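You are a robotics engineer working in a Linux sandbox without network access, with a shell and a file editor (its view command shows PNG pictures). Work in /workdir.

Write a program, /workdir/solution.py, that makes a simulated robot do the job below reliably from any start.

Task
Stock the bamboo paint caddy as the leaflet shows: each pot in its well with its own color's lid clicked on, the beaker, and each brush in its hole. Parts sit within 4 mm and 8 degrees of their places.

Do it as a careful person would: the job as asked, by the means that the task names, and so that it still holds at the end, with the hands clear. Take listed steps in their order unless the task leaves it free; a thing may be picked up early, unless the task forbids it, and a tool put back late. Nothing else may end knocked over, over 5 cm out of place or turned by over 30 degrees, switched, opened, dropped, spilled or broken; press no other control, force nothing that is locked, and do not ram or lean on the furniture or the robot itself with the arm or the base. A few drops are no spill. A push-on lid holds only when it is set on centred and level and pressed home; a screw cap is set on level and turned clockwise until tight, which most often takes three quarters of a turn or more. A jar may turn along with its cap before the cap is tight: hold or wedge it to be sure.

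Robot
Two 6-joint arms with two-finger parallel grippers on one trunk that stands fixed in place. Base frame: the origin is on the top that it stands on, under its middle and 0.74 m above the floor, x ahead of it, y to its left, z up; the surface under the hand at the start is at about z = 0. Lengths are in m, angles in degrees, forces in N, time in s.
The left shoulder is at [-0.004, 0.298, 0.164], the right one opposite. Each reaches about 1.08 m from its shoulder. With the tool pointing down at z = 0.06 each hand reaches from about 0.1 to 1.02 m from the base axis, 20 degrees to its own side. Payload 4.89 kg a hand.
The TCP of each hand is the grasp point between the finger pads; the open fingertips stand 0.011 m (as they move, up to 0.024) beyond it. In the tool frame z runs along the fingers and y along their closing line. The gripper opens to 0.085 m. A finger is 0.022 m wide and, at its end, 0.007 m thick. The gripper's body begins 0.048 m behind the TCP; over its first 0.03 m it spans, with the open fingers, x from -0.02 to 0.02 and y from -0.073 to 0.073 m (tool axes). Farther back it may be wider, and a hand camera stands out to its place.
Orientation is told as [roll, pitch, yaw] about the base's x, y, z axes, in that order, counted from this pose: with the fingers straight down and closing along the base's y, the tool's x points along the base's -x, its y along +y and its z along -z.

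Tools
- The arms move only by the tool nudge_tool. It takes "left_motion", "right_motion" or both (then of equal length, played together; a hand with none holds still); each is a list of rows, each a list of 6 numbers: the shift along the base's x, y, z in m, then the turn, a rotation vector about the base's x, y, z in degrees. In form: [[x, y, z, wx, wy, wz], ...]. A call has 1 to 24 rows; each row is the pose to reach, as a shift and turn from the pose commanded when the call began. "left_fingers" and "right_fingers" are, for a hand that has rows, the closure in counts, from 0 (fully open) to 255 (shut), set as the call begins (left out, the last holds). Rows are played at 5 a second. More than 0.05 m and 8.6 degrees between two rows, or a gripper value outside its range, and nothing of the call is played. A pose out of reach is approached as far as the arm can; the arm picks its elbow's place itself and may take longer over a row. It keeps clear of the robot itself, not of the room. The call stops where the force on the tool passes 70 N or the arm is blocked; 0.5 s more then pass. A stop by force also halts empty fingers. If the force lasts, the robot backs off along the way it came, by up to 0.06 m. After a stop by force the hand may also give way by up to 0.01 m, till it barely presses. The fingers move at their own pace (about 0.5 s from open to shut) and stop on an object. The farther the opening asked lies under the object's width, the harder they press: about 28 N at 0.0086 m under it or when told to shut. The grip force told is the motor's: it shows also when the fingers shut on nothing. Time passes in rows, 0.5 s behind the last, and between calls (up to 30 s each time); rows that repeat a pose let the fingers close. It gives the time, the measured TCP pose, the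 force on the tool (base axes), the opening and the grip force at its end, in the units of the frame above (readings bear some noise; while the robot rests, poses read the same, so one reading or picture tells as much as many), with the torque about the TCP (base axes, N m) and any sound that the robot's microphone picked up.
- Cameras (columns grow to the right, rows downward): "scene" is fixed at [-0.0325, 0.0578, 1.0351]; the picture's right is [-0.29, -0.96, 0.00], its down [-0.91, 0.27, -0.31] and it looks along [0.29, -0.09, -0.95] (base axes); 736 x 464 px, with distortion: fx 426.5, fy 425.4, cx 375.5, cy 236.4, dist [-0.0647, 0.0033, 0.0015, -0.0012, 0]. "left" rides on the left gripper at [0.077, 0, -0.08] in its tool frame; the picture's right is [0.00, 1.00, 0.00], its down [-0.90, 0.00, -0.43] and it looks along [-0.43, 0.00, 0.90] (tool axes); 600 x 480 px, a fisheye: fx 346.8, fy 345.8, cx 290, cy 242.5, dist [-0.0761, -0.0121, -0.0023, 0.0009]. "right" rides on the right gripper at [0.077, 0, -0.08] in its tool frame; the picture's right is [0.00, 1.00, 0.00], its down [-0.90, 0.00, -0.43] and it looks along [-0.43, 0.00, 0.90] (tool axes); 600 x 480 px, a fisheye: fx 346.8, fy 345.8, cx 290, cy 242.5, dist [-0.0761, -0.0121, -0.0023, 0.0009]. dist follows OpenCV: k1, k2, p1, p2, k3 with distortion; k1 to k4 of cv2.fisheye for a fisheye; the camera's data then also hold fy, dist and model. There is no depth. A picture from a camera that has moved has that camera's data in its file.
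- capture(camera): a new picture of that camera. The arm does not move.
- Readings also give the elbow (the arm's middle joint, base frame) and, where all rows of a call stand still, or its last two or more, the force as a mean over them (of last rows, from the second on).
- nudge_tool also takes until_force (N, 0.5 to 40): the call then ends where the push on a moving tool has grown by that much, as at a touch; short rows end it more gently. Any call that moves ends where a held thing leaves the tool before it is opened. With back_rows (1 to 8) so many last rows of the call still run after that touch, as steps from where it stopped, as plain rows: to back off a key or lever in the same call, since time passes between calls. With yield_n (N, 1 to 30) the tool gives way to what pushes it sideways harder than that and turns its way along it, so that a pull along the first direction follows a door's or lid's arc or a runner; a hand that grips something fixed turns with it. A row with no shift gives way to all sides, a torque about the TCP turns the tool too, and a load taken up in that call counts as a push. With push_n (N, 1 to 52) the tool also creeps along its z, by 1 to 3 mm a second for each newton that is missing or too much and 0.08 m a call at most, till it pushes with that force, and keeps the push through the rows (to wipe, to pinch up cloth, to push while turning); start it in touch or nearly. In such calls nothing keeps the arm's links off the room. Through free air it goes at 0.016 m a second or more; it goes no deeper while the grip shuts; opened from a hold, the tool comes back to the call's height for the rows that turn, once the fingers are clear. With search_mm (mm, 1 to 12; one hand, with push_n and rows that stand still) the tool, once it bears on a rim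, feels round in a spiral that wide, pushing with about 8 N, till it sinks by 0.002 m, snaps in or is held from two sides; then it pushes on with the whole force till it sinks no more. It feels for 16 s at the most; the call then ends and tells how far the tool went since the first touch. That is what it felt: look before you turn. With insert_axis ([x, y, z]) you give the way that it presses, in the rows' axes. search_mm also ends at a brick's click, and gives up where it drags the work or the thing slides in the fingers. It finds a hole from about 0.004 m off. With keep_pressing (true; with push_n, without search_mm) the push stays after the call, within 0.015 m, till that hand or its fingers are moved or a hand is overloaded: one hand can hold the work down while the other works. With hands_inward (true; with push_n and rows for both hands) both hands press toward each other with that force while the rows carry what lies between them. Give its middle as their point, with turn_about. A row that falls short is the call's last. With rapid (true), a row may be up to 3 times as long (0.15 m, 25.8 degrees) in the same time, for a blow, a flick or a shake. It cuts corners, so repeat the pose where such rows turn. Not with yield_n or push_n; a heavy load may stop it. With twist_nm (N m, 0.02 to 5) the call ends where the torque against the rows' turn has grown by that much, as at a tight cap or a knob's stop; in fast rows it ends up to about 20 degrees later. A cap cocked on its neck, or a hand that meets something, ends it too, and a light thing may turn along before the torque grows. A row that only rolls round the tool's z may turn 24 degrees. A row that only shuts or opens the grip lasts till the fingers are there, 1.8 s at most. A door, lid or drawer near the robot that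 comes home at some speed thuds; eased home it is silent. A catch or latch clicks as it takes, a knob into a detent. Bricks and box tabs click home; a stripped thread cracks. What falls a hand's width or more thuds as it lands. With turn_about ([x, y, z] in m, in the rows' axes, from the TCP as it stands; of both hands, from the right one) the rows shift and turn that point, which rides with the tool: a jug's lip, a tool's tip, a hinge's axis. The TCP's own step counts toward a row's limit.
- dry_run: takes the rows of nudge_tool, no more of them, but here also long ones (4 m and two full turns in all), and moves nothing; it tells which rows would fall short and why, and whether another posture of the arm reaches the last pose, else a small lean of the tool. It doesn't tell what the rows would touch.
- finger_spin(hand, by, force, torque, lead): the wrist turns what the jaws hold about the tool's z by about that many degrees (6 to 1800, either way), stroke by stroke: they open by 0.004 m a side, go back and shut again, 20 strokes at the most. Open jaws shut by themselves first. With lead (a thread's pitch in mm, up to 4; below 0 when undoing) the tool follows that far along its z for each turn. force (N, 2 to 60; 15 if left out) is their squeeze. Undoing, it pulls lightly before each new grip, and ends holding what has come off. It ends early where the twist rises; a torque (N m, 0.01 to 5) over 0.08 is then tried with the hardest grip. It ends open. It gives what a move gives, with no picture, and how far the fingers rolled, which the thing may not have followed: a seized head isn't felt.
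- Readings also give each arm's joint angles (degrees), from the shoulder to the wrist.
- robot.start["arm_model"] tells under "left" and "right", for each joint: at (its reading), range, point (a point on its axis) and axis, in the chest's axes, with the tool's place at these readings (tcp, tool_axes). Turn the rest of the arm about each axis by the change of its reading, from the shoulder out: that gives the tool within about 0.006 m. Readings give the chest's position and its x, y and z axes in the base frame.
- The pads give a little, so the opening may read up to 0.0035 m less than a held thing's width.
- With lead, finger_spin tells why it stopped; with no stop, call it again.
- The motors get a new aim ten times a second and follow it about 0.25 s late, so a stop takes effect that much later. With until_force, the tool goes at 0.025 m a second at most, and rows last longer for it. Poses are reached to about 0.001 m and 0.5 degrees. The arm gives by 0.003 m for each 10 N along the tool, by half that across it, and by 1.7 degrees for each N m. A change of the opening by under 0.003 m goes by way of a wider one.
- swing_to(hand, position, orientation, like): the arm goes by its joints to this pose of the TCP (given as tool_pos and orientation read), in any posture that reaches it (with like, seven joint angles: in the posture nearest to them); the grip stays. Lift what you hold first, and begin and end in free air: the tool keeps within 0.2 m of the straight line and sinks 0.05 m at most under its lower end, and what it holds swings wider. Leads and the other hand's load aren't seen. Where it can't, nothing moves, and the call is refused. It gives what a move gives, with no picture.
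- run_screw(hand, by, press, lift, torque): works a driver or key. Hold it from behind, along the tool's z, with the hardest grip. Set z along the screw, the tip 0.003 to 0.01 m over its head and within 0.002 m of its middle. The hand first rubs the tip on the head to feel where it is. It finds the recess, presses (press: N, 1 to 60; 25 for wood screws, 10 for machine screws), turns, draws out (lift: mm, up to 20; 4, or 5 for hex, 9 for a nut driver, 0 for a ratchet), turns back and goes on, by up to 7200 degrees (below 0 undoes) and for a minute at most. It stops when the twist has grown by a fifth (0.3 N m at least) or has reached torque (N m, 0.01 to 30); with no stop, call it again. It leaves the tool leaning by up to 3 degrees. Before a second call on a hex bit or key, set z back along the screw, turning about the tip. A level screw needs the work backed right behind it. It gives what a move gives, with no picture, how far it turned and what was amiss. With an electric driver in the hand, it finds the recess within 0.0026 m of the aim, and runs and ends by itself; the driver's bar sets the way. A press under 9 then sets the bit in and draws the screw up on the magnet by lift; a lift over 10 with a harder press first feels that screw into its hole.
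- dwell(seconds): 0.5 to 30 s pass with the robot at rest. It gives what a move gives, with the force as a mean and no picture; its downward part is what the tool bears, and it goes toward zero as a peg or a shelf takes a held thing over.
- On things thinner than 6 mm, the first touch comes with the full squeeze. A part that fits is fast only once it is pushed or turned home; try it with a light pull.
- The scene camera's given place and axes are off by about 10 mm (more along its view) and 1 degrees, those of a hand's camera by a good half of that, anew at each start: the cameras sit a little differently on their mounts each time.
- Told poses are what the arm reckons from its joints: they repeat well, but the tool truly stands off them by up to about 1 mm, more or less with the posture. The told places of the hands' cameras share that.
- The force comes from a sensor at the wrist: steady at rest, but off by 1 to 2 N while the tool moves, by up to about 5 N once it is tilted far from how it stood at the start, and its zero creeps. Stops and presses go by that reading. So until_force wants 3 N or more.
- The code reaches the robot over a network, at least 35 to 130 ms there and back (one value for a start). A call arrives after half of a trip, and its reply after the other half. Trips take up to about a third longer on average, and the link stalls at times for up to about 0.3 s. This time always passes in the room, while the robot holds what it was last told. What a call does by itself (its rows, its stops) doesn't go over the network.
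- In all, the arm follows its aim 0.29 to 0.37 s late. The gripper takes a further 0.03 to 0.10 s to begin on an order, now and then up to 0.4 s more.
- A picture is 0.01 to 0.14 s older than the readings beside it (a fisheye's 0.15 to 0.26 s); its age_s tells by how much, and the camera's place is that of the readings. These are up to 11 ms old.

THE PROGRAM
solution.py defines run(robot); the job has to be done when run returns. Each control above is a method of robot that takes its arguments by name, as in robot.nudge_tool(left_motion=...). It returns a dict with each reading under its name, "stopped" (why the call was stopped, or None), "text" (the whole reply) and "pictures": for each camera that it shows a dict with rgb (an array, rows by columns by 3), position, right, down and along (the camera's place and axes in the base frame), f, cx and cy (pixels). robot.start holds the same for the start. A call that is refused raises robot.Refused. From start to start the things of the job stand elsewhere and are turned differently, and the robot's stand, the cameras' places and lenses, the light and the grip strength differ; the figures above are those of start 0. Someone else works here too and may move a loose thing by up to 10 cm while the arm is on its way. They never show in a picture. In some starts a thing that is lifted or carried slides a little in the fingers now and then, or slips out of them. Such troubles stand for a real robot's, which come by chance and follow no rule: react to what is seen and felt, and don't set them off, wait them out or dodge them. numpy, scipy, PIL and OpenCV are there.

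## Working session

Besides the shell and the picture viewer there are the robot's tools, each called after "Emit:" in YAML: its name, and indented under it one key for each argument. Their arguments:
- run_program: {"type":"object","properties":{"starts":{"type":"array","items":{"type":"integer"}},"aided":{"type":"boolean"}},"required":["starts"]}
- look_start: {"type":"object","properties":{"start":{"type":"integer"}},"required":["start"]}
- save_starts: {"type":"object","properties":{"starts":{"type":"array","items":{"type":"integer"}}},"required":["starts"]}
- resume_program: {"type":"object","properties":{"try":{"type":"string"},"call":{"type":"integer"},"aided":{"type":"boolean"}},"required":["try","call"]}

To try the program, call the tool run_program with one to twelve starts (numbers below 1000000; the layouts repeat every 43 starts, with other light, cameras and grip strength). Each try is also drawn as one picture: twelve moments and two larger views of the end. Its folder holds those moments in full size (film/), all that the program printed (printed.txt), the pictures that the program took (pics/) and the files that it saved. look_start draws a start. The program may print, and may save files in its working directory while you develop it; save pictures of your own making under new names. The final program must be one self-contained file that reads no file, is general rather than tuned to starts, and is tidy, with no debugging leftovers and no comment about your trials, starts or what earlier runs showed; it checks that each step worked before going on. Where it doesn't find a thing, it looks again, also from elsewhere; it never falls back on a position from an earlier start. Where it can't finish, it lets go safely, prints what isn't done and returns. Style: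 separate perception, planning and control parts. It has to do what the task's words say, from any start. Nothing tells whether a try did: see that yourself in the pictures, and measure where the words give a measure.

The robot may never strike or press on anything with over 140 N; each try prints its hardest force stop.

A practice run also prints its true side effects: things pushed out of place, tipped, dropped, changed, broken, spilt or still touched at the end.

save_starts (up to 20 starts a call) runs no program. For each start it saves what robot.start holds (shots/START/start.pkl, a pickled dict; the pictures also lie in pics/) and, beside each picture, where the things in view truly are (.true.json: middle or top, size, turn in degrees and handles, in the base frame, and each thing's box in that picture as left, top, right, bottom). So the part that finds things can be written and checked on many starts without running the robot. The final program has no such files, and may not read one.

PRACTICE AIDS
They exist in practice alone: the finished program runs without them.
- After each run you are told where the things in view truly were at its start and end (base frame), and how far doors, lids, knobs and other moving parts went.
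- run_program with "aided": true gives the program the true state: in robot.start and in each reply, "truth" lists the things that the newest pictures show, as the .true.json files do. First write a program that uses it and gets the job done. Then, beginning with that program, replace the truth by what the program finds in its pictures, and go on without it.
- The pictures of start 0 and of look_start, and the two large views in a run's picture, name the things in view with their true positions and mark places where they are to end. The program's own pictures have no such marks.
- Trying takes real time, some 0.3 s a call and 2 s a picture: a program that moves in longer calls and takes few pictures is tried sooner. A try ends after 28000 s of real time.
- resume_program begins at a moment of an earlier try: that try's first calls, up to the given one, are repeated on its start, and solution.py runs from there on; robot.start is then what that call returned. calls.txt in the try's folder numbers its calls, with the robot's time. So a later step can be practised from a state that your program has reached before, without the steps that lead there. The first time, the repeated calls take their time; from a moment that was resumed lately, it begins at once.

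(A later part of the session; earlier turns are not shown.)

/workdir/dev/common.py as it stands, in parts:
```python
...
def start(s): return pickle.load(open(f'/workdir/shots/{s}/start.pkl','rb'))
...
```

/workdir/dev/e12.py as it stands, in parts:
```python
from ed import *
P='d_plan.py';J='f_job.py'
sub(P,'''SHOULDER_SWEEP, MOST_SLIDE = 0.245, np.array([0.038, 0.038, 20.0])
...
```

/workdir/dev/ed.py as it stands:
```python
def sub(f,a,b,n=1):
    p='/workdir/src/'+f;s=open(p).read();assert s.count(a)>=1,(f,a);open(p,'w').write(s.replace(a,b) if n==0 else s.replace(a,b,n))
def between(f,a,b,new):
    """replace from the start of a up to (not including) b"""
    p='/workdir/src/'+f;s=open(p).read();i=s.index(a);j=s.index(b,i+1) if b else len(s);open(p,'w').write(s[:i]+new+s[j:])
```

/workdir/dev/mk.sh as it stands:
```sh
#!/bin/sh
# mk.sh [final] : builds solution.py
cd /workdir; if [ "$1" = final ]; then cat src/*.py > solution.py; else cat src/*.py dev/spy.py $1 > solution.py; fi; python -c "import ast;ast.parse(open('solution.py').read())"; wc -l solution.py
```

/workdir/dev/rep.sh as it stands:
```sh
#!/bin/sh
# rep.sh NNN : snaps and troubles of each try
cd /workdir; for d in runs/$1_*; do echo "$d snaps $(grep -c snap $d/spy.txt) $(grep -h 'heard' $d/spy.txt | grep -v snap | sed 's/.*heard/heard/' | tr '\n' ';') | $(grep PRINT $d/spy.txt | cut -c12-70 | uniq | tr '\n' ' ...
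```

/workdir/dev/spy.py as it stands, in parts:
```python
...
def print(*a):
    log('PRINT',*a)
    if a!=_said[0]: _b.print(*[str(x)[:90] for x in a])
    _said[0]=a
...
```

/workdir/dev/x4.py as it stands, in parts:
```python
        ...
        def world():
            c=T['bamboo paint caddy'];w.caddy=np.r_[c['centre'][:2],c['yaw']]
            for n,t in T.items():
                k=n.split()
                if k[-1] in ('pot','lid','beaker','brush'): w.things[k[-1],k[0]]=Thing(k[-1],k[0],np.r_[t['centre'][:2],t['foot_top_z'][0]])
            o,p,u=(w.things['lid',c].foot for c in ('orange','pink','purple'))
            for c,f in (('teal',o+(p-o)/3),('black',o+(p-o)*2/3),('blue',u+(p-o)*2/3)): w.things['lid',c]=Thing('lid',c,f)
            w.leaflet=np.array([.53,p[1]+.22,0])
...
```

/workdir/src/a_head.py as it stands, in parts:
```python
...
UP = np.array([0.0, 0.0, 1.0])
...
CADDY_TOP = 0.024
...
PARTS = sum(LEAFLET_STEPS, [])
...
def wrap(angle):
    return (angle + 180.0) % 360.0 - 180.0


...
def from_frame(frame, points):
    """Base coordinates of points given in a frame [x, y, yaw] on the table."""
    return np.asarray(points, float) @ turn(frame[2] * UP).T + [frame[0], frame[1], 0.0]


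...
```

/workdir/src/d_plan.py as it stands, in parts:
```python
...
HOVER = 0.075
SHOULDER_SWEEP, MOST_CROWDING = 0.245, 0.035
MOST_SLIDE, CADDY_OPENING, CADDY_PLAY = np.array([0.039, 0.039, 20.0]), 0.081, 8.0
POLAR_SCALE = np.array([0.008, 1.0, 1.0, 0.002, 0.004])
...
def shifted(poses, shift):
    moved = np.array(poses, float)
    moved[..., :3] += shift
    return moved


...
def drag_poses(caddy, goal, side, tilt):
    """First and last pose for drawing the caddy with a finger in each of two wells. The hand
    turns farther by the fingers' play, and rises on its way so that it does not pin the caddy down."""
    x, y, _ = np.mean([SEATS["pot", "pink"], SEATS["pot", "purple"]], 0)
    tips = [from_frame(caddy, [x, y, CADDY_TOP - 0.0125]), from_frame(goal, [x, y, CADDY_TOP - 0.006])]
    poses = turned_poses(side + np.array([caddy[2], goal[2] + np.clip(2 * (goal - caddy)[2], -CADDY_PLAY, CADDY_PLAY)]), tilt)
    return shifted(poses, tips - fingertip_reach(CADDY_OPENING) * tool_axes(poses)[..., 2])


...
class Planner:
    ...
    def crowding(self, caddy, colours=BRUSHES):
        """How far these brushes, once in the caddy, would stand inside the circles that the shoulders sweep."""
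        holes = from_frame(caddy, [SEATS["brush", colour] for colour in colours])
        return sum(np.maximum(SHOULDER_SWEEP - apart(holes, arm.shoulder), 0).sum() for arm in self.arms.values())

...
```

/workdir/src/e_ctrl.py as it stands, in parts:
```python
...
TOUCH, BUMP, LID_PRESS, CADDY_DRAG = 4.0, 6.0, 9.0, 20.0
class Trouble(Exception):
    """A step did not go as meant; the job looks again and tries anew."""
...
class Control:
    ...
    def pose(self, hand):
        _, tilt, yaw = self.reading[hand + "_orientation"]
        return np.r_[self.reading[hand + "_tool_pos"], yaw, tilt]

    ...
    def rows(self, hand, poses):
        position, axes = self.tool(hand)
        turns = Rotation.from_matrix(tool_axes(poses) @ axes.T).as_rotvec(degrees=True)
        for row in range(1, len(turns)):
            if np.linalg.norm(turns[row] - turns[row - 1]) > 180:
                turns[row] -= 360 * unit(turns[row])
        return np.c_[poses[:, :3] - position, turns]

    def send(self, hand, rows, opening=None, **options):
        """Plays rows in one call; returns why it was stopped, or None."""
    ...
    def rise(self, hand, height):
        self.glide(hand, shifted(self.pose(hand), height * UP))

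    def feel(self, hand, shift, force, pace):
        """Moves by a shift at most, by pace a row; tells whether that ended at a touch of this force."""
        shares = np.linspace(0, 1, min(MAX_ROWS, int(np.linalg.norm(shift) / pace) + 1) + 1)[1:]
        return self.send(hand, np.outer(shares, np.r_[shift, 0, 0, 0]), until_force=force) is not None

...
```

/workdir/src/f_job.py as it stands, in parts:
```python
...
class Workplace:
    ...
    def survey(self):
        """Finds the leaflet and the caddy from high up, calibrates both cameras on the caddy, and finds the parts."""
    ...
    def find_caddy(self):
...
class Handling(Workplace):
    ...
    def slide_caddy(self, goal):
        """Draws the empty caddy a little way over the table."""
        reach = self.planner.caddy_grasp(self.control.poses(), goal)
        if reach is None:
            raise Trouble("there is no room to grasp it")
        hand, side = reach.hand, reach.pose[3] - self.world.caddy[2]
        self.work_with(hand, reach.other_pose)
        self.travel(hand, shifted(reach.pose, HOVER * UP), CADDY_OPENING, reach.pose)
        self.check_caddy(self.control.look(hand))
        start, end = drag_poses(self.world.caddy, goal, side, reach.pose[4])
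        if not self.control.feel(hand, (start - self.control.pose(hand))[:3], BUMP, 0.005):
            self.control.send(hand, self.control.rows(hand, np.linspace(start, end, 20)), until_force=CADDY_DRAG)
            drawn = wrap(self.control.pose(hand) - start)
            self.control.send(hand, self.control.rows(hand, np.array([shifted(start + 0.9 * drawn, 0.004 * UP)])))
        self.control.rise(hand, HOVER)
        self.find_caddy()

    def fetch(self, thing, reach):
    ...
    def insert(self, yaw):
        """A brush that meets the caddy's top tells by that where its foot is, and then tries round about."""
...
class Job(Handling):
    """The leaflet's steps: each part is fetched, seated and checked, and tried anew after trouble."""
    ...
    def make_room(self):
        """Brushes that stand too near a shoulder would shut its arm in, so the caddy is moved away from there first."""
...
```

Emit:
run_program:
  starts: [134,135,141,97,99,100,101,102,103,104,105,106]

```text
start 134: the program ran to its end; ended at 964 s after 557 calls; force stops 0; side effects: none; picture: runs/024_start134/film.png
truly, at the start (base frame, m): bamboo paint caddy middle [0.246, -0.203, 0.012], turned -165.0 degrees; yellow paint pot middle [0.504, -0.04, 0.018], turned -169.0 degrees; orange paint pot middle [0.403, 0.141, 0.018], turned 103.0 degrees; pink paint pot middle [0.31, 0.152, 0.018], turned 136.0 degrees; purple paint pot middle [0.263, -0.031, 0.018], turned -111.0 degrees; blue paint pot middle [0.378, -0.031, 0.018], turned -162.0 degrees; teal paint pot middle [0.369, 0.063, 0.018], turned -131.0 degrees; black paint pot middle [0.17, 0.004, 0.018], turned 38.0 degrees; white beaker middle [0.495, -0.25, 0.031], turned 174.0 degrees; red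 mop brush middle [0.503, -0.539, 0.081], turned -105.0 degrees; green filbert brush middle [0.445, -0.523, 0.076], turned -105.0 degrees; blue detail brush middle [0.561, -0.555, 0.071], turned -105.0 degrees; yellow pot lid middle [0.279, -0.447, 0.024], turned -91.0 degrees; orange pot lid middle [0.202, -0.368, 0.024], turned -91.0 degrees; pink pot lid middle [0.436, -0.372, 0.024], turned -91.0 degrees; purple pot lid middle [0.201, -0.446, 0.024], turned -91.0 degrees
truly, at the end (base frame, m): bamboo paint caddy middle [0.246, -0.203, 0.012], turned -165.0 degrees; yellow paint pot middle [0.357, -0.135, 0.026], turned -169.0 degrees; orange paint pot middle [0.293, -0.151, 0.026], turned 83.0 degrees; pink paint pot middle [0.231, -0.168, 0.026], turned 116.0 degrees; blue paint pot middle [0.376, -0.204, 0.026], turned 168.0 degrees; teal paint pot middle [0.313, -0.221, 0.026], turned -161.0 degrees; black paint pot middle [0.249, -0.238, 0.026], turned -2.0 degrees; white beaker middle [0.184, -0.255, 0.039], turned 175.0 degrees; red mop brush middle [0.123, -0.28, 0.083], turned 99.0 degrees; green filbert brush middle [0.117, -0.237, 0.078], turned 156.0 degrees; blue detail brush middle [0.105, -0.192, 0.073], turned -85.0 degrees; yellow pot lid middle [0.357, -0.135, 0.043], turned -51.0 degrees; orange pot lid middle [0.293, -0.151, 0.043], turned 0.0 degrees; pink pot lid middle [0.231, -0.168, 0.043], turned -61.0 degrees; purple pot lid middle [0.168, -0.185, 0.043], turned 19.0 degrees; blue pot lid middle [0.376, -0.204, 0.043], turned -70.0 degrees
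red brush: it does not show in its place
red brush: neither hand can bring it to its place
Not done: red brush

start 135: the program ran to its end; ended at 732 s after 451 calls; force stops 0; side effects: none; picture: runs/024_start135/film.png
truly, at the start (base frame, m): bamboo paint caddy middle [0.183, -0.116, 0.012], turned -96.0 degrees; yellow paint pot middle [0.238, 0.206, 0.018], turned -71.0 degrees; orange paint pot middle [0.294, 0.093, 0.018], turned 49.0 degrees; pink paint pot middle [0.087, 0.11, 0.018], turned -14.0 degrees; purple paint pot middle [0.427, -0.145, 0.018], turned -26.0 degrees; blue paint pot middle [0.444, 0.044, 0.018], turned -165.0 degrees; teal paint pot middle [0.501, 0.223, 0.018], turned 3.0 degrees; black paint pot middle [0.479, 0.133, 0.018], turned 60.0 degrees; white beaker middle [0.342, -0.182, 0.031], turned -32.0 degrees; red mop brush middle [0.271, -0.498, 0.081], turned -86.0 degrees; green filbert brush middle [0.211, -0.502, 0.076], turned -86.0 degrees; blue detail brush middle [0.331, -0.494, 0.071], turned -86.0 degrees; yellow pot lid middle [0.277, -0.418, 0.024], turned -92.0 degrees; orange pot lid middle [0.201, -0.338, 0.024], turned -92.0 degrees; pink pot lid middle [0.435, -0.345, 0.024], turned -92.0 degrees; purple pot lid middle [0.199, -0.416, 0.024], turned -92.0 degrees
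truly, at the end (base frame, m): bamboo paint caddy middle [0.183, -0.116, 0.012], turned -96.0 degrees; pink paint pot middle [0.144, -0.118, 0.026], turned -74.0 degrees; purple paint pot middle [0.137, -0.183, 0.026], turned -5.0 degrees; teal paint pot middle [0.222, -0.061, 0.026], turned 3.0 degrees; black paint pot middle [0.216, -0.126, 0.026], turned 59.0 degrees; white beaker middle [0.209, -0.193, 0.039], turned -42.0 degrees; red mop brush middle [0.215, -0.253, 0.083], turned -16.0 degrees; green filbert brush middle [0.169, -0.249, 0.078], turned -26.0 degrees; blue detail brush middle [0.123, -0.244, 0.073], turned -76.0 degrees; yellow pot lid middle [0.158, 0.011, 0.043], turned -92.0 degrees; orange pot lid middle [0.152, -0.054, 0.043], turned -42.0 degrees; pink pot lid middle [0.144, -0.118, 0.043], turned -102.0 degrees; purple pot lid middle [0.137, -0.183, 0.043], turned -22.0 degrees; blue pot lid middle [0.23, 0.004, 0.043], turned 18.0 degrees; teal pot lid middle [0.222, -0.061, 0.043], turned -82.0 degrees; black pot lid middle [0.216, -0.126, 0.043], turned -102.0 degrees
yellow pot: it moved while the hand came down
yellow pot: it needs another approach
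The caddy is stocked.

start 141: the program ran to its end; ended at 948 s after 544 calls; force stops 0; side effects: cd brush red is still touched; picture: runs/024_start141/film.png
truly, at the start (base frame, m): bamboo paint caddy middle [0.202, -0.186, 0.012], turned -170.0 degrees; yellow paint pot middle [0.114, 0.082, 0.018], turned -127.0 degrees; orange paint pot middle [0.289, -0.008, 0.018], turned -1.0 degrees; pink paint pot middle [0.293, 0.202, 0.018], turned -18.0 degrees; purple paint pot middle [0.427, -0.09, 0.018], turned -133.0 degrees; blue paint pot middle [0.328, 0.101, 0.018], turned -133.0 degrees; teal paint pot middle [0.231, 0.067, 0.018], turned -119.0 degrees; black paint pot middle [0.113, -0.021, 0.018], turned 92.0 degrees; white beaker middle [0.61, 0.065, 0.031], turned 45.0 degrees; red mop brush middle [0.339, -0.546, 0.081], turned -86.0 degrees; green filbert brush middle [0.279, -0.55, 0.076], turned -86.0 degrees; blue detail brush middle [0.399, -0.542, 0.071], turned -86.0 degrees; yellow pot lid middle [0.289, -0.463, 0.024], turned -93.0 degrees; orange pot lid middle [0.216, -0.38, 0.024], turned -93.0 degrees; pink pot lid middle [0.45, -0.394, 0.024], turned -93.0 degrees; purple pot lid middle [0.211, -0.458, 0.024], turned -93.0 degrees
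truly, at the end (base frame, m): bamboo paint caddy middle [0.202, -0.186, 0.012], turned -170.0 degrees; yellow paint pot middle [0.317, -0.126, 0.026], turned 173.0 degrees; orange paint pot middle [0.253, -0.138, 0.026], turned -12.0 degrees; pink paint pot middle [0.189, -0.149, 0.026], turned -38.0 degrees; purple paint pot middle [0.124, -0.162, 0.026], turned -113.0 degrees; blue paint pot middle [0.331, -0.197, 0.026], turned -163.0 degrees; teal paint pot middle [0.266, -0.209, 0.026], turned -159.0 degrees; black paint pot middle [0.202, -0.22, 0.026], turned 101.0 degrees; white beaker middle [0.135, -0.232, 0.039], turned -25.0 degrees; red mop brush middle [0.079, -0.255, 0.083], turned -7.0 degrees; green filbert brush middle [0.07, -0.21, 0.078], turned 44.0 degrees; blue detail brush middle [0.062, -0.165, 0.073], turned -36.0 degrees; yellow pot lid middle [0.317, -0.126, 0.043], turned -53.0 degrees; orange pot lid middle [0.253, -0.138, 0.043], turned -4.0 degrees; pink pot lid middle [0.189, -0.149, 0.043], turned -24.0 degrees; purple pot lid middle [0.124, -0.162, 0.043], turned 7.0 degrees
red brush: it does not show in its place
red brush: neither hand can bring it to its place
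black lid: it was not found
teal lid: it was not found
blue lid: it was not found
purple lid: it was not found
pink lid: it was not found
orange lid: it was not found
yellow lid: it was not found
white beaker: it was not found
blue brush: it was not found
green brush: it was not found
Not done: black lid, teal lid, blue lid, purple lid, pink lid, orange lid, yellow lid, whi

start 97: the program ran to its end; ended at 657 s after 401 calls; force stops 0; side effects: none; picture: runs/024_start97/film.png
truly, at the start (base frame, m): bamboo paint caddy middle [0.353, -0.057, 0.012], turned -75.0 degrees; yellow paint pot middle [0.151, 0.163, 0.018], turned 159.0 degrees; orange paint pot middle [0.529, 0.162, 0.018], turned -77.0 degrees; pink paint pot middle [0.335, 0.295, 0.018], turned 81.0 degrees; purple paint pot middle [0.416, 0.208, 0.018], turned -29.0 degrees; blue paint pot middle [0.142, -0.013, 0.018], turned 107.0 degrees; teal paint pot middle [0.648, 0.222, 0.018], turned -84.0 degrees; black paint pot middle [0.268, 0.193, 0.018], turned -74.0 degrees; white beaker middle [0.185, 0.262, 0.031], turned -60.0 degrees; red mop brush middle [0.499, -0.444, 0.081], turned -95.0 degrees; green filbert brush middle [0.439, -0.438, 0.076], turned -95.0 degrees; blue detail brush middle [0.559, -0.449, 0.071], turned -95.0 degrees; yellow pot lid middle [0.318, -0.361, 0.024], turned -89.0 degrees; orange pot lid middle [0.239, -0.284, 0.024], turned -89.0 degrees; pink pot lid middle [0.473, -0.28, 0.024], turned -89.0 degrees; purple pot lid middle [0.24, -0.362, 0.024], turned -89.0 degrees
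truly, at the end (base frame, m): bamboo paint caddy middle [0.353, -0.057, 0.012], turned -75.0 degrees; yellow paint pot middle [0.285, 0.052, 0.026], turned 169.0 degrees; orange paint pot middle [0.301, -0.01, 0.026], turned -118.0 degrees; pink paint pot middle [0.318, -0.073, 0.026], turned 31.0 degrees; purple paint pot middle [0.336, -0.137, 0.026], turned -68.0 degrees; blue paint pot middle [0.353, 0.072, 0.026], turned 127.0 degrees; teal paint pot middle [0.371, 0.009, 0.026], turned -114.0 degrees; black paint pot middle [0.388, -0.054, 0.026], turned -144.0 degrees; white beaker middle [0.406, -0.119, 0.039], turned -109.0 degrees; red mop brush middle [0.433, -0.174, 0.083], turned -35.0 degrees; green filbert brush middle [0.389, -0.186, 0.078], turned -46.0 degrees; blue detail brush middle [0.345, -0.198, 0.073], turned -65.0 degrees; yellow pot lid middle [0.285, 0.052, 0.043], turned -69.0 degrees; orange pot lid middle [0.301, -0.01, 0.043], turned -59.0 degrees; pink pot lid middle [0.318, -0.073, 0.043], turned -79.0 degrees; purple pot lid middle [0.336, -0.137, 0.043], turned -79.0 degrees
The caddy is stocked.

start 99: the program ran to its end; ended at 649 s after 425 calls; force stops 0; side effects: none; picture: runs/024_start99/film.png
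truly, at the start (base frame, m): bamboo paint caddy middle [0.381, -0.072, 0.012], turned -100.0 degrees; yellow paint pot middle [0.544, 0.297, 0.018], turned -144.0 degrees; orange paint pot middle [0.164, 0.009, 0.018], turned -11.0 degrees; pink paint pot middle [0.178, 0.338, 0.018], turned -45.0 degrees; purple paint pot middle [0.302, 0.307, 0.018], turned 114.0 degrees; blue paint pot middle [0.222, -0.181, 0.018], turned -135.0 degrees; teal paint pot middle [0.259, 0.141, 0.018], turned 152.0 degrees; black paint pot middle [0.396, 0.19, 0.018], turned -146.0 degrees; white beaker middle [0.501, 0.2, 0.031], turned 86.0 degrees; red mop brush middle [0.388, -0.459, 0.081], turned -91.0 degrees; green filbert brush middle [0.328, -0.457, 0.076], turned -91.0 degrees; blue detail brush middle [0.448, -0.46, 0.071], turned -91.0 degrees; yellow pot lid middle [0.303, -0.37, 0.024], turned -91.0 degrees; orange pot lid middle [0.226, -0.292, 0.024], turned -91.0 degrees; pink pot lid middle [0.46, -0.294, 0.024], turned -91.0 degrees; purple pot lid middle [0.225, -0.37, 0.024], turned -91.0 degrees
truly, at the end (base frame, m): bamboo paint caddy middle [0.381, -0.072, 0.012], turned -100.0 degrees; yellow paint pot middle [0.365, 0.057, 0.026], turned -155.0 degrees; orange paint pot middle [0.354, -0.008, 0.026], turned -21.0 degrees; pink paint pot middle [0.342, -0.072, 0.026], turned -126.0 degrees; purple paint pot middle [0.332, -0.136, 0.026], turned 84.0 degrees; blue paint pot middle [0.436, 0.044, 0.026], turned -125.0 degrees; teal paint pot middle [0.424, -0.021, 0.026], turned 122.0 degrees; white beaker middle [0.402, -0.151, 0.039], turned 36.0 degrees; red mop brush middle [0.403, -0.212, 0.083], turned -51.0 degrees; green filbert brush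 middle [0.359, -0.204, 0.078], turned -62.0 degrees; blue detail brush middle [0.313, -0.196, 0.073], turned -52.0 degrees; yellow pot lid middle [0.365, 0.057, 0.043], turned -101.0 degrees; orange pot lid middle [0.354, -0.008, 0.043], turned -81.0 degrees; pink pot lid middle [0.342, -0.072, 0.043], turned -101.0 degrees; purple pot lid middle [0.332, -0.136, 0.043], turned -101.0 degrees; blue pot lid middle [0.436, 0.044, 0.043], turned 7.0 degrees
The caddy is stocked.

start 100: the program ran to its end; ended at 698 s after 446 calls; force stops 0; side effects: none; picture: runs/024_start100/film.png
truly, at the start (base frame, m): bamboo paint caddy middle [0.384, 0.004, 0.012], turned -175.0 degrees; yellow paint pot middle [0.51, 0.189, 0.018], turned -133.0 degrees; orange paint pot middle [0.387, -0.166, 0.018], turned -100.0 degrees; pink paint pot middle [0.269, 0.165, 0.018], turned -155.0 degrees; purple paint pot middle [0.171, 0.163, 0.018], turned 160.0 degrees; blue paint pot middle [0.265, 0.283, 0.018], turned 13.0 degrees; teal paint pot middle [0.087, 0.039, 0.018], turned 66.0 degrees; black paint pot middle [0.152, -0.052, 0.018], turned 94.0 degrees; white beaker middle [0.394, 0.194, 0.031], turned 6.0 degrees; red mop brush middle [0.405, -0.443, 0.081], turned -87.0 degrees; green filbert brush middle [0.345, -0.446, 0.076], turned -87.0 degrees; blue detail brush middle [0.464, -0.439, 0.071], turned -87.0 degrees; yellow pot lid middle [0.298, -0.345, 0.024], turned -86.0 degrees; orange pot lid middle [0.214, -0.273, 0.024], turned -86.0 degrees; pink pot lid middle [0.447, -0.256, 0.024], turned -86.0 degrees; purple pot lid middle [0.22, -0.351, 0.024], turned -86.0 degrees
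truly, at the end (base frame, m): bamboo paint caddy middle [0.384, 0.004, 0.012], turned -175.0 degrees; yellow paint pot middle [0.503, 0.053, 0.026], turned -142.0 degrees; orange paint pot middle [0.439, 0.046, 0.026], turned -79.0 degrees; pink paint pot middle [0.374, 0.042, 0.026], turned -176.0 degrees; purple paint pot middle [0.31, 0.035, 0.026], turned 120.0 degrees; blue paint pot middle [0.51, -0.018, 0.026], turned -16.0 degrees; teal paint pot middle [0.446, -0.024, 0.026], turned 155.0 degrees; black paint pot middle [0.381, -0.03, 0.026], turned 125.0 degrees; white beaker middle [0.313, -0.036, 0.039], turned -24.0 degrees; red mop brush middle [0.255, -0.054, 0.083], turned 14.0 degrees; green filbert brush middle [0.251, -0.007, 0.078], turned -8.0 degrees; blue detail brush middle [0.246, 0.038, 0.073], turned -17.0 degrees; yellow pot lid middle [0.503, 0.053, 0.043], turned -64.0 degrees; orange pot lid middle [0.439, 0.046, 0.043], turned -43.0 degrees; pink pot lid middle [0.374, 0.042, 0.043], turned -66.0 degrees; purple pot lid middle [0.31, 0.035, 0.043], turned -86.0 degrees
The caddy is stocked.

start 101: the program ran to its end; ended at 652 s after 437 calls; force stops 0; side effects: none; picture: runs/024_start101/film.png
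truly, at the start (base frame, m): bamboo paint caddy middle [0.396, -0.07, 0.012], turned -90.0 degrees; yellow paint pot middle [0.329, 0.212, 0.018], turned 20.0 degrees; orange paint pot middle [0.236, -0.14, 0.018], turned -170.0 degrees; pink paint pot middle [0.493, 0.248, 0.018], turned -31.0 degrees; purple paint pot middle [0.36, 0.137, 0.018], turned -166.0 degrees; blue paint pot middle [0.243, 0.07, 0.018], turned -49.0 degrees; teal paint pot middle [0.408, 0.241, 0.018], turned -153.0 degrees; black paint pot middle [0.14, 0.154, 0.018], turned 82.0 degrees; white beaker middle [0.257, 0.25, 0.031], turned -88.0 degrees; red mop brush middle [0.385, -0.451, 0.081], turned -98.0 degrees; green filbert brush middle [0.325, -0.443, 0.076], turned -98.0 degrees; blue detail brush middle [0.444, -0.46, 0.071], turned -98.0 degrees; yellow pot lid middle [0.345, -0.354, 0.024], turned -94.0 degrees; orange pot lid middle [0.273, -0.27, 0.024], turned -94.0 degrees; pink pot lid middle [0.507, -0.288, 0.024], turned -94.0 degrees; purple pot lid middle [0.267, -0.348, 0.024], turned -94.0 degrees
truly, at the end (base frame, m): bamboo paint caddy middle [0.396, -0.07, 0.012], turned -90.0 degrees; yellow paint pot middle [0.359, 0.054, 0.026], turned 1.0 degrees; orange paint pot middle [0.359, -0.011, 0.026], turned -149.0 degrees; pink paint pot middle [0.359, -0.076, 0.026], turned -80.0 degrees; purple paint pot middle [0.359, -0.141, 0.026], turned -166.0 degrees; blue paint pot middle [0.432, 0.054, 0.026], turned -39.0 degrees; teal paint pot middle [0.431, -0.011, 0.026], turned 177.0 degrees; black paint pot middle [0.43, -0.076, 0.026], turned 82.0 degrees; white beaker middle [0.429, -0.144, 0.039], turned -148.0 degrees; red mop brush middle [0.442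, -0.204, 0.083], turned -48.0 degrees; green filbert brush middle [0.396, -0.204, 0.078], turned -83.0 degrees; blue detail brush middle [0.35, -0.203, 0.073], turned -48.0 degrees; yellow pot lid middle [0.359, 0.054, 0.043], turned -84.0 degrees; orange pot lid middle [0.359, -0.011, 0.043], turned -84.0 degrees; pink pot lid middle [0.359, -0.076, 0.043], turned -94.0 degrees; purple pot lid middle [0.359, -0.141, 0.043], turned -94.0 degrees
green brush: it does not show in its place
The caddy is stocked.

start 102: the program ran to its end; ended at 628 s after 412 calls; force stops 0; side effects: none; picture: runs/024_start102/film.png
truly, at the start (base frame, m): bamboo paint caddy middle [0.376, -0.048, 0.012], turned -91.0 degrees; yellow paint pot middle [0.384, 0.201, 0.018], turned 147.0 degrees; orange paint pot middle [0.497, -0.033, 0.018], turned 75.0 degrees; pink paint pot middle [0.155, 0.259, 0.018], turned -21.0 degrees; purple paint pot middle [0.225, -0.094, 0.018], turned 102.0 degrees; blue paint pot middle [0.359, 0.301, 0.018], turned 48.0 degrees; teal paint pot middle [0.517, 0.201, 0.018], turned -20.0 degrees; black paint pot middle [0.488, 0.293, 0.018], turned 43.0 degrees; white beaker middle [0.167, 0.162, 0.031], turned -154.0 degrees; red mop brush middle [0.381, -0.439, 0.081], turned -92.0 degrees; green filbert brush middle [0.321, -0.437, 0.076], turned -92.0 degrees; blue detail brush middle [0.441, -0.441, 0.071], turned -92.0 degrees; yellow pot lid middle [0.332, -0.363, 0.024], turned -84.0 degrees; orange pot lid middle [0.246, -0.293, 0.024], turned -84.0 degrees; pink pot lid middle [0.479, -0.269, 0.024], turned -84.0 degrees; purple pot lid middle [0.254, -0.371, 0.024], turned -84.0 degrees
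truly, at the end (base frame, m): bamboo paint caddy middle [0.376, -0.048, 0.012], turned -91.0 degrees; yellow paint pot middle [0.341, 0.076, 0.026], turned 149.0 degrees; orange paint pot middle [0.339, 0.011, 0.026], turned 94.0 degrees; pink paint pot middle [0.339, -0.055, 0.026], turned -91.0 degrees; purple paint pot middle [0.337, -0.119, 0.026], turned 92.0 degrees; blue paint pot middle [0.413, 0.075, 0.026], turned 27.0 degrees; teal paint pot middle [0.412, 0.01, 0.026], turned -23.0 degrees; black paint pot middle [0.409, -0.056, 0.026], turned 23.0 degrees; white beaker middle [0.409, -0.123, 0.039], turned -163.0 degrees; red mop brush middle [0.42, -0.183, 0.083], turned -42.0 degrees; green filbert brush middle [0.374, -0.183, 0.078], turned -53.0 degrees; blue detail brush middle [0.328, -0.181, 0.073], turned -52.0 degrees; yellow pot lid middle [0.341, 0.076, 0.043], turned -62.0 degrees; orange pot lid middle [0.339, 0.011, 0.043], turned -74.0 degrees; pink pot lid middle [0.339, -0.055, 0.043], turned -85.0 degrees; purple pot lid middle [0.337, -0.119, 0.043], turned -84.0 degrees
teal pot: it moved while the hand came down
teal pot: it needs another approach
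The caddy is stocked.

start 103: the program ran to its end; ended at 710 s after 440 calls; force stops 0; side effects: none; picture: runs/024_start103/film.png
truly, at the start (base frame, m): bamboo paint caddy middle [0.388, -0.024, 0.012], turned -92.0 degrees; yellow paint pot middle [0.513, 0.119, 0.018], turned 91.0 degrees; orange paint pot middle [0.199, 0.025, 0.018], turned -168.0 degrees; pink paint pot middle [0.301, 0.195, 0.018], turned 117.0 degrees; purple paint pot middle [0.214, 0.137, 0.018], turned -170.0 degrees; blue paint pot middle [0.168, -0.092, 0.018], turned 54.0 degrees; teal paint pot middle [0.59, 0.246, 0.018], turned 59.0 degrees; white beaker middle [0.426, 0.185, 0.031], turned -67.0 degrees; red mop brush middle [0.337, -0.461, 0.081], turned -88.0 degrees; green filbert brush middle [0.277, -0.464, 0.076], turned -88.0 degrees; blue detail brush middle [0.397, -0.459, 0.071], turned -88.0 degrees; yellow pot lid middle [0.242, -0.325, 0.024], turned -102.0 degrees; orange pot lid middle [0.181, -0.233, 0.024], turned -102.0 degrees; pink pot lid middle [0.41, -0.281, 0.024], turned -102.0 degrees; purple pot lid middle [0.165, -0.31, 0.024], turned -102.0 degrees; blue pot lid middle [0.318, -0.341, 0.024], turned -102.0 degrees
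truly, at the end (base frame, m): bamboo paint caddy middle [0.388, -0.024, 0.012], turned -92.0 degrees; yellow paint pot middle [0.355, 0.1, 0.026], turned 72.0 degrees; orange paint pot middle [0.352, 0.035, 0.026], turned -158.0 degrees; pink paint pot middle [0.349, -0.029, 0.026], turned 96.0 degrees; purple paint pot middle [0.346, -0.094, 0.026], turned 180.0 degrees; blue paint pot middle [0.427, 0.098, 0.026], turned 85.0 degrees; teal paint pot middle [0.424, 0.033, 0.026], turned 29.0 degrees; black paint pot middle [0.421, -0.032, 0.026], turned 86.0 degrees; white beaker middle [0.419, -0.1, 0.039], turned -77.0 degrees; red mop brush middle [0.428, -0.159, 0.083], turned -27.0 degrees; green filbert brush middle [0.382, -0.158, 0.078], turned -77.0 degrees; blue detail brush middle [0.336, -0.156, 0.073], turned -38.0 degrees; yellow pot lid middle [0.355, 0.1, 0.043], turned -81.0 degrees; orange pot lid middle [0.352, 0.035, 0.043], turned -83.0 degrees; pink pot lid middle [0.349, -0.029, 0.043], turned -102.0 degrees; purple pot lid middle [0.346, -0.094, 0.043], turned -32.0 degrees
The caddy is stocked.

start 104: the program ran to its end; ended at 638 s after 409 calls; force stops 0; side effects: none; picture: runs/024_start104/film.png
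truly, at the start (base frame, m): bamboo paint caddy middle [0.264, -0.175, 0.012], turned 177.0 degrees; yellow paint pot middle [0.129, 0.004, 0.018], turned 124.0 degrees; orange paint pot middle [0.345, 0.011, 0.018], turned -152.0 degrees; pink paint pot middle [0.469, 0.1, 0.018], turned -162.0 degrees; purple paint pot middle [0.101, 0.128, 0.018], turned -3.0 degrees; blue paint pot middle [0.3, 0.181, 0.018], turned 2.0 degrees; teal paint pot middle [0.265, 0.103, 0.018], turned -97.0 degrees; black paint pot middle [0.568, 0.246, 0.018], turned 67.0 degrees; white beaker middle [0.227, 0.007, 0.031], turned 77.0 degrees; red mop brush middle [0.486, -0.494, 0.081], turned -94.0 degrees; green filbert brush middle [0.426, -0.49, 0.076], turned -94.0 degrees; blue detail brush middle [0.546, -0.498, 0.071], turned -94.0 degrees; yellow pot lid middle [0.34, -0.403, 0.024], turned -94.0 degrees; orange pot lid middle [0.268, -0.319, 0.024], turned -94.0 degrees; pink pot lid middle [0.501, -0.337, 0.024], turned -94.0 degrees; purple pot lid middle [0.262, -0.397, 0.024], turned -94.0 degrees
truly, at the end (base frame, m): bamboo paint caddy middle [0.264, -0.175, 0.012], turned 177.0 degrees; yellow paint pot middle [0.39, -0.145, 0.026], turned 114.0 degrees; orange paint pot middle [0.324, -0.141, 0.026], turned -163.0 degrees; pink paint pot middle [0.26, -0.137, 0.026], turned -171.0 degrees; purple paint pot middle [0.195, -0.134, 0.026], turned -3.0 degrees; blue paint pot middle [0.386, -0.216, 0.026], turned -48.0 degrees; teal paint pot middle [0.32, -0.213, 0.026], turned -137.0 degrees; black paint pot middle [0.257, -0.209, 0.026], turned 46.0 degrees; white beaker middle [0.188, -0.205, 0.039], turned 66.0 degrees; red mop brush middle [0.128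, -0.213, 0.083], turned 27.0 degrees; green filbert brush middle [0.131, -0.166, 0.078], turned -4.0 degrees; blue detail brush middle [0.134, -0.12, 0.073], turned -13.0 degrees; yellow pot lid middle [0.39, -0.145, 0.043], turned -74.0 degrees; orange pot lid middle [0.324, -0.141, 0.043], turned -74.0 degrees; pink pot lid middle [0.26, -0.137, 0.043], turned -84.0 degrees; purple pot lid middle [0.195, -0.134, 0.043], turned -94.0 degrees
The caddy is stocked.

start 105: the program ran to its end; ended at 693 s after 447 calls; force stops 0; side effects: none; picture: runs/024_start105/film.png
truly, at the start (base frame, m): bamboo paint caddy middle [0.365, -0.078, 0.012], turned -88.0 degrees; yellow paint pot middle [0.46, 0.139, 0.018], turned -80.0 degrees; orange paint pot middle [0.376, 0.159, 0.018], turned 120.0 degrees; pink paint pot middle [0.278, 0.321, 0.018], turned -121.0 degrees; purple paint pot middle [0.6, 0.216, 0.018], turned -21.0 degrees; blue paint pot middle [0.218, -0.006, 0.018], turned 176.0 degrees; teal paint pot middle [0.313, 0.24, 0.018], turned 131.0 degrees; black paint pot middle [0.142, 0.086, 0.018], turned 123.0 degrees; white beaker middle [0.432, 0.263, 0.031], turned -167.0 degrees; red mop brush middle [0.403, -0.453, 0.081], turned -85.0 degrees; green filbert brush middle [0.343, -0.458, 0.076], turned -85.0 degrees; blue detail brush middle [0.463, -0.448, 0.071], turned -85.0 degrees; yellow pot lid middle [0.313, -0.37, 0.024], turned -94.0 degrees; orange pot lid middle [0.24, -0.287, 0.024], turned -94.0 degrees; pink pot lid middle [0.474, -0.301, 0.024], turned -94.0 degrees; purple pot lid middle [0.236, -0.365, 0.024], turned -94.0 degrees
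truly, at the end (base frame, m): bamboo paint caddy middle [0.365, -0.078, 0.012], turned -88.0 degrees; yellow paint pot middle [0.323, 0.045, 0.026], turned -70.0 degrees; orange paint pot middle [0.325, -0.021, 0.026], turned 110.0 degrees; pink paint pot middle [0.327, -0.085, 0.026], turned -152.0 degrees; purple paint pot middle [0.329, -0.151, 0.026], turned -1.0 degrees; blue paint pot middle [0.396, 0.047, 0.026], turned 152.0 degrees; teal paint pot middle [0.397, -0.017, 0.026], turned 114.0 degrees; white beaker middle [0.401, -0.151, 0.039], turned 143.0 degrees; red mop brush middle [0.416, -0.21, 0.083], turned -25.0 degrees; green filbert brush middle [0.37, -0.211, 0.078], turned -45.0 degrees; blue detail brush middle [0.324, -0.213, 0.073], turned -55.0 degrees; yellow pot lid middle [0.323, 0.045, 0.043], turned -84.0 degrees; orange pot lid middle [0.325, -0.021, 0.043], turned -74.0 degrees; pink pot lid middle [0.327, -0.085, 0.043], turned -113.0 degrees; purple pot lid middle [0.329, -0.151, 0.043], turned -84.0 degrees; blue pot lid middle [0.396, 0.047, 0.043], turned 14.0 degrees
blue pot: it moved while the hand came down
blue pot: it is not where it was
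The caddy is stocked.

start 106: the program ran to its end; ended at 672 s after 427 calls; force stops 0; side effects: none; picture: runs/024_start106/film.png
truly, at the start (base frame, m): bamboo paint caddy middle [0.404, -0.371, 0.012], turned -86.0 degrees; yellow paint pot middle [0.248, -0.366, 0.018], turned 172.0 degrees; orange paint pot middle [0.229, -0.282, 0.018], turned 93.0 degrees; pink paint pot middle [0.315, -0.069, 0.018], turned -134.0 degrees; purple paint pot middle [0.201, -0.065, 0.018], turned 56.0 degrees; blue paint pot middle [0.367, -0.142, 0.018], turned -82.0 degrees; teal paint pot middle [0.137, -0.254, 0.018], turned 123.0 degrees; black paint pot middle [0.132, -0.165, 0.018], turned -164.0 degrees; white beaker middle [0.461, -0.122, 0.031], turned 100.0 degrees; red mop brush middle [0.531, -0.7, 0.081], turned -76.0 degrees; blue detail brush middle [0.589, -0.686, 0.071], turned -76.0 degrees; yellow pot lid middle [0.242, -0.665, 0.024], turned -92.0 degrees; orange pot lid middle [0.166, -0.585, 0.024], turned -92.0 degrees; pink pot lid middle [0.4, -0.593, 0.024], turned -92.0 degrees; purple pot lid middle [0.164, -0.663, 0.024], turned -92.0 degrees; blue pot lid middle [0.32, -0.668, 0.024], turned -92.0 degrees
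truly, at the end (base frame, m): bamboo paint caddy middle [0.404, -0.371, 0.012], turned -86.0 degrees; yellow paint pot middle [0.357, -0.251, 0.026], turned -178.0 degrees; orange paint pot middle [0.362, -0.316, 0.026], turned 103.0 degrees; pink paint pot middle [0.367, -0.38, 0.026], turned 166.0 degrees; purple paint pot middle [0.372, -0.445, 0.026], turned -53.0 degrees; blue paint pot middle [0.429, -0.246, 0.026], turned -72.0 degrees; teal paint pot middle [0.434, -0.311, 0.026], turned 43.0 degrees; black paint pot middle [0.439, -0.375, 0.026], turned 146.0 degrees; white beaker middle [0.443, -0.442, 0.039], turned 39.0 degrees; red mop brush middle [0.461, -0.502, 0.083], turned -56.0 degrees; green filbert brush middle [0.415, -0.505, 0.078], turned -86.0 degrees; blue detail brush middle [0.369, -0.509, 0.073], turned -116.0 degrees; yellow pot lid middle [0.357, -0.251, 0.043], turned 38.0 degrees; orange pot lid middle [0.362, -0.316, 0.043], turned -83.0 degrees; pink pot lid middle [0.367, -0.38, 0.043], turned -92.0 degrees; purple pot lid middle [0.372, -0.445, 0.043], turned -2.0 degrees
purple pot: it moved while the hand came down
purple pot: it needs another approach
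orange lid: it needs another approach
The caddy is stocked.
```

```bash
cd /workdir; sh dev/rep.sh 024 | cut -c1-60; for s in 134 141; do echo == $s; grep -m2 -A2 "# caddy" runs/024_start$s/spy.txt | cut -c1-200; done; for s in 134 141 101; do echo == $s; grep -B2 "PRINT.*does not show" runs/024_start$s/spy.txt | cut -c1-200; grep RELOCATE runs/024_start$s/spy.txt | head -3; done
```

```text
runs/024_start100 snaps 7  | The caddy is stocked.;
runs/024_start101 snaps 7  | green brush: it does not show i
runs/024_start102 snaps 7  | teal pot: it moved while the ha
runs/024_start103 snaps 7  | The caddy is stocked.;
runs/024_start104 snaps 7  | The caddy is stocked.;
runs/024_start105 snaps 7  | blue pot: it moved while the ha
runs/024_start106 snaps 7  | purple pot: it moved while the 
runs/024_start134 snaps 7  | red brush: it does not show in 
runs/024_start135 snaps 7  | yellow pot: it moved while the 
runs/024_start141 snaps 7  | red brush: it does not show in 
runs/024_start97 snaps 7  | The caddy is stocked.;
runs/024_start99 snaps 7  | The caddy is stocked.;
== 134
   # caddy [ 245.8 -202.6  195.1]
76 167.1 r 15 [0.1992, -0.1753, 0.0288] [0.1, -0.2, 104.8] F [0.3, -0.2, -0.8] w 0.0803 0.0 stopped in row 15 (right hand): the force on the tool changed by as much as was asked; the
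77 169.1 r 6 [0.1987, -0.1759, 0.1051] [-0.1, -0.2, 104.8] F [0.3, -0.2, -0.3] w 0.0811 0.2
--
   # caddy [ 245.8 -202.9  195.1]
84 179.8 r 15 [0.1993, -0.1757, 0.0286] [0.1, 0.1, 104.8] F [0.1, -0.3, -0.6] w 0.0809 0.2 stopped in row 15 (right hand): the force on the tool changed by as much as was asked; the
85 181.7 r 6 [0.1988, -0.1768, 0.1042] [0.1, 0.1, 104.8] F [0.2, -0.1, -0.4] w 0.0811 0.1
== 141
   # caddy [ 201.5 -186.1  190.4]
79 169.3 r 16 [0.1574, -0.1554, 0.0297] [-0.2, -0.1, 100.5] F [-1.4, -0.5, 3.6] w 0.0813 0.1 stopped in row 16 (right hand): the force on the tool changed by as much as was asked; the
80 171.2 r 6 [0.1572, -0.1556, 0.1049] [0.4, -0.1, 100.5] F [0.6, 0.6, -0.2] w 0.0813 0.0
--
   # caddy [ 201.9 -186.2  190.5]
87 181.0 r 16 [0.1575, -0.1553, 0.0295] [-0.5, 0.0, 100.5] F [0.0, -0.3, 2.2] w 0.0813 0.4 stopped in row 16 (right hand): the force on the tool changed by as much as was asked; the
88 182.9 r 6 [0.1576, -0.1551, 0.1043] [0.5, 0.0, 100.5] F [0.3, 0.0, -0.2] w 0.0813 0.0
== 134
510 capture g stock advance
   # fit confirm ('brush', 'red') [ 122.  -279.3    8.1] [-6.8  1.2  0.1] [-0. -0.] sup 0.81 view 1.00
   # PRINT red brush: it does not show in its place
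   # RELOCATE ('brush', 'green') (array([ 480.1, -280.9,    4.5]), 92, True) None
   # RELOCATE ('brush', 'red') (array([ 478.1, -281.6,    6.9]), 88, True) None
   # RELOCATE ('brush', 'red') (array([ 123.3, -280.6,   80.8]), 4, False) None
== 141
516 capture g stock advance
   # fit confirm ('brush', 'red') [  76.9 -255.9    7.9] [-3.9  0.1 -0.1] [-0.   0.1] sup 0.97 view 1.00
   # PRINT red brush: it does not show in its place
   # RELOCATE ('brush', 'red') (array([ 439.9, -280.1,    7.2]), 89, True) None
   # RELOCATE ('brush', 'red') (array([  78.6, -254.2,   81. ]), 0, False) None
   # RELOCATE ('lid', 'black') False None
== 101
359 capture g stock advance
   # fit confirm ('brush', 'green') [ 390.4 -207.1    8. ] [-5.5 -2.9 -0. ] [ 0. -0.] sup 0.39 view 1.00
   # PRINT green brush: it does not show in its place
   # RELOCATE ('brush', 'green') (array([ 390.3, -207.8,   78. ]), 6, True) None
```

```bash
cd /workdir; python - <<'E'
import sys; sys.path.insert(0,'dev')
from ed import *
sub('d_plan.py','20.0]), 0.081, 8.0','20.0]), 0.077, 9.0')
sub('d_plan.py','CADDY_TOP - 0.0125]), from_frame(goal, [x, y, CADDY_TOP - 0.006])','CADDY_TOP - 0.009]), from_frame(goal, [x, y, CADDY_TOP - 0.005])')
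between('f_job.py','        if not self.control.feel(hand, (start - self.control.pose(hand))[:3], BUMP, 0.005):\n            self.control.send','        self.control.rise(hand, HOVER)\n        self.find_caddy()','''        self.control.feel(hand, (start - self.control.pose(hand))[:3], BUMP, 0.005)
        if self.control.pose(hand)[2] > end[2] + 0.001:
            raise Trouble("the fingers met something on their way down")
        self.control.send(hand, self.control.rows(hand, np.linspace(self.control.pose(hand), end, 20)), until_force=CADDY_DRAG)
        drawn = wrap(self.control.pose(hand) - start)
        self.control.send(hand, self.control.rows(hand, np.array([shifted(start + 0.9 * drawn, 0.004 * UP)])))
''')
sub('f_job.py','''        self.control.send(hand, self.control.rows(hand, np.linspace(self.control.pose(hand), end, 20)), until_force=CADDY_DRAG)
''','''        start[2] = self.control.pose(hand)[2]
        self.control.send(hand, self.control.rows(hand, np.linspace(start, end, 20)), until_force=CADDY_DRAG)
''')
sub('f_job.py','''        if self.control.pose(hand)[2] > end[2] + 0.001:
            raise Trouble("the fingers met something on their way down")
        start[2] = self.control.pose(hand)[2]
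''','''        start[2] = self.control.pose(hand)[2]
        if start[2] > end[2] + 0.001:
            raise Trouble("the fingers met something on their way down")
''')
E
cat > dev/slide1.py <<'E'


def _work(self):
    self.survey(); c=self.world.caddy; self.make_room(); print((self.world.caddy-c)*[1e3,1e3,1], round(self.planner.crowding(self.world.caddy),3)); self.world.seated|=set(PARTS)
Job.work=_work
E
sh dev/mk.sh dev/slide1.py
```

```text
2135 solution.py
```

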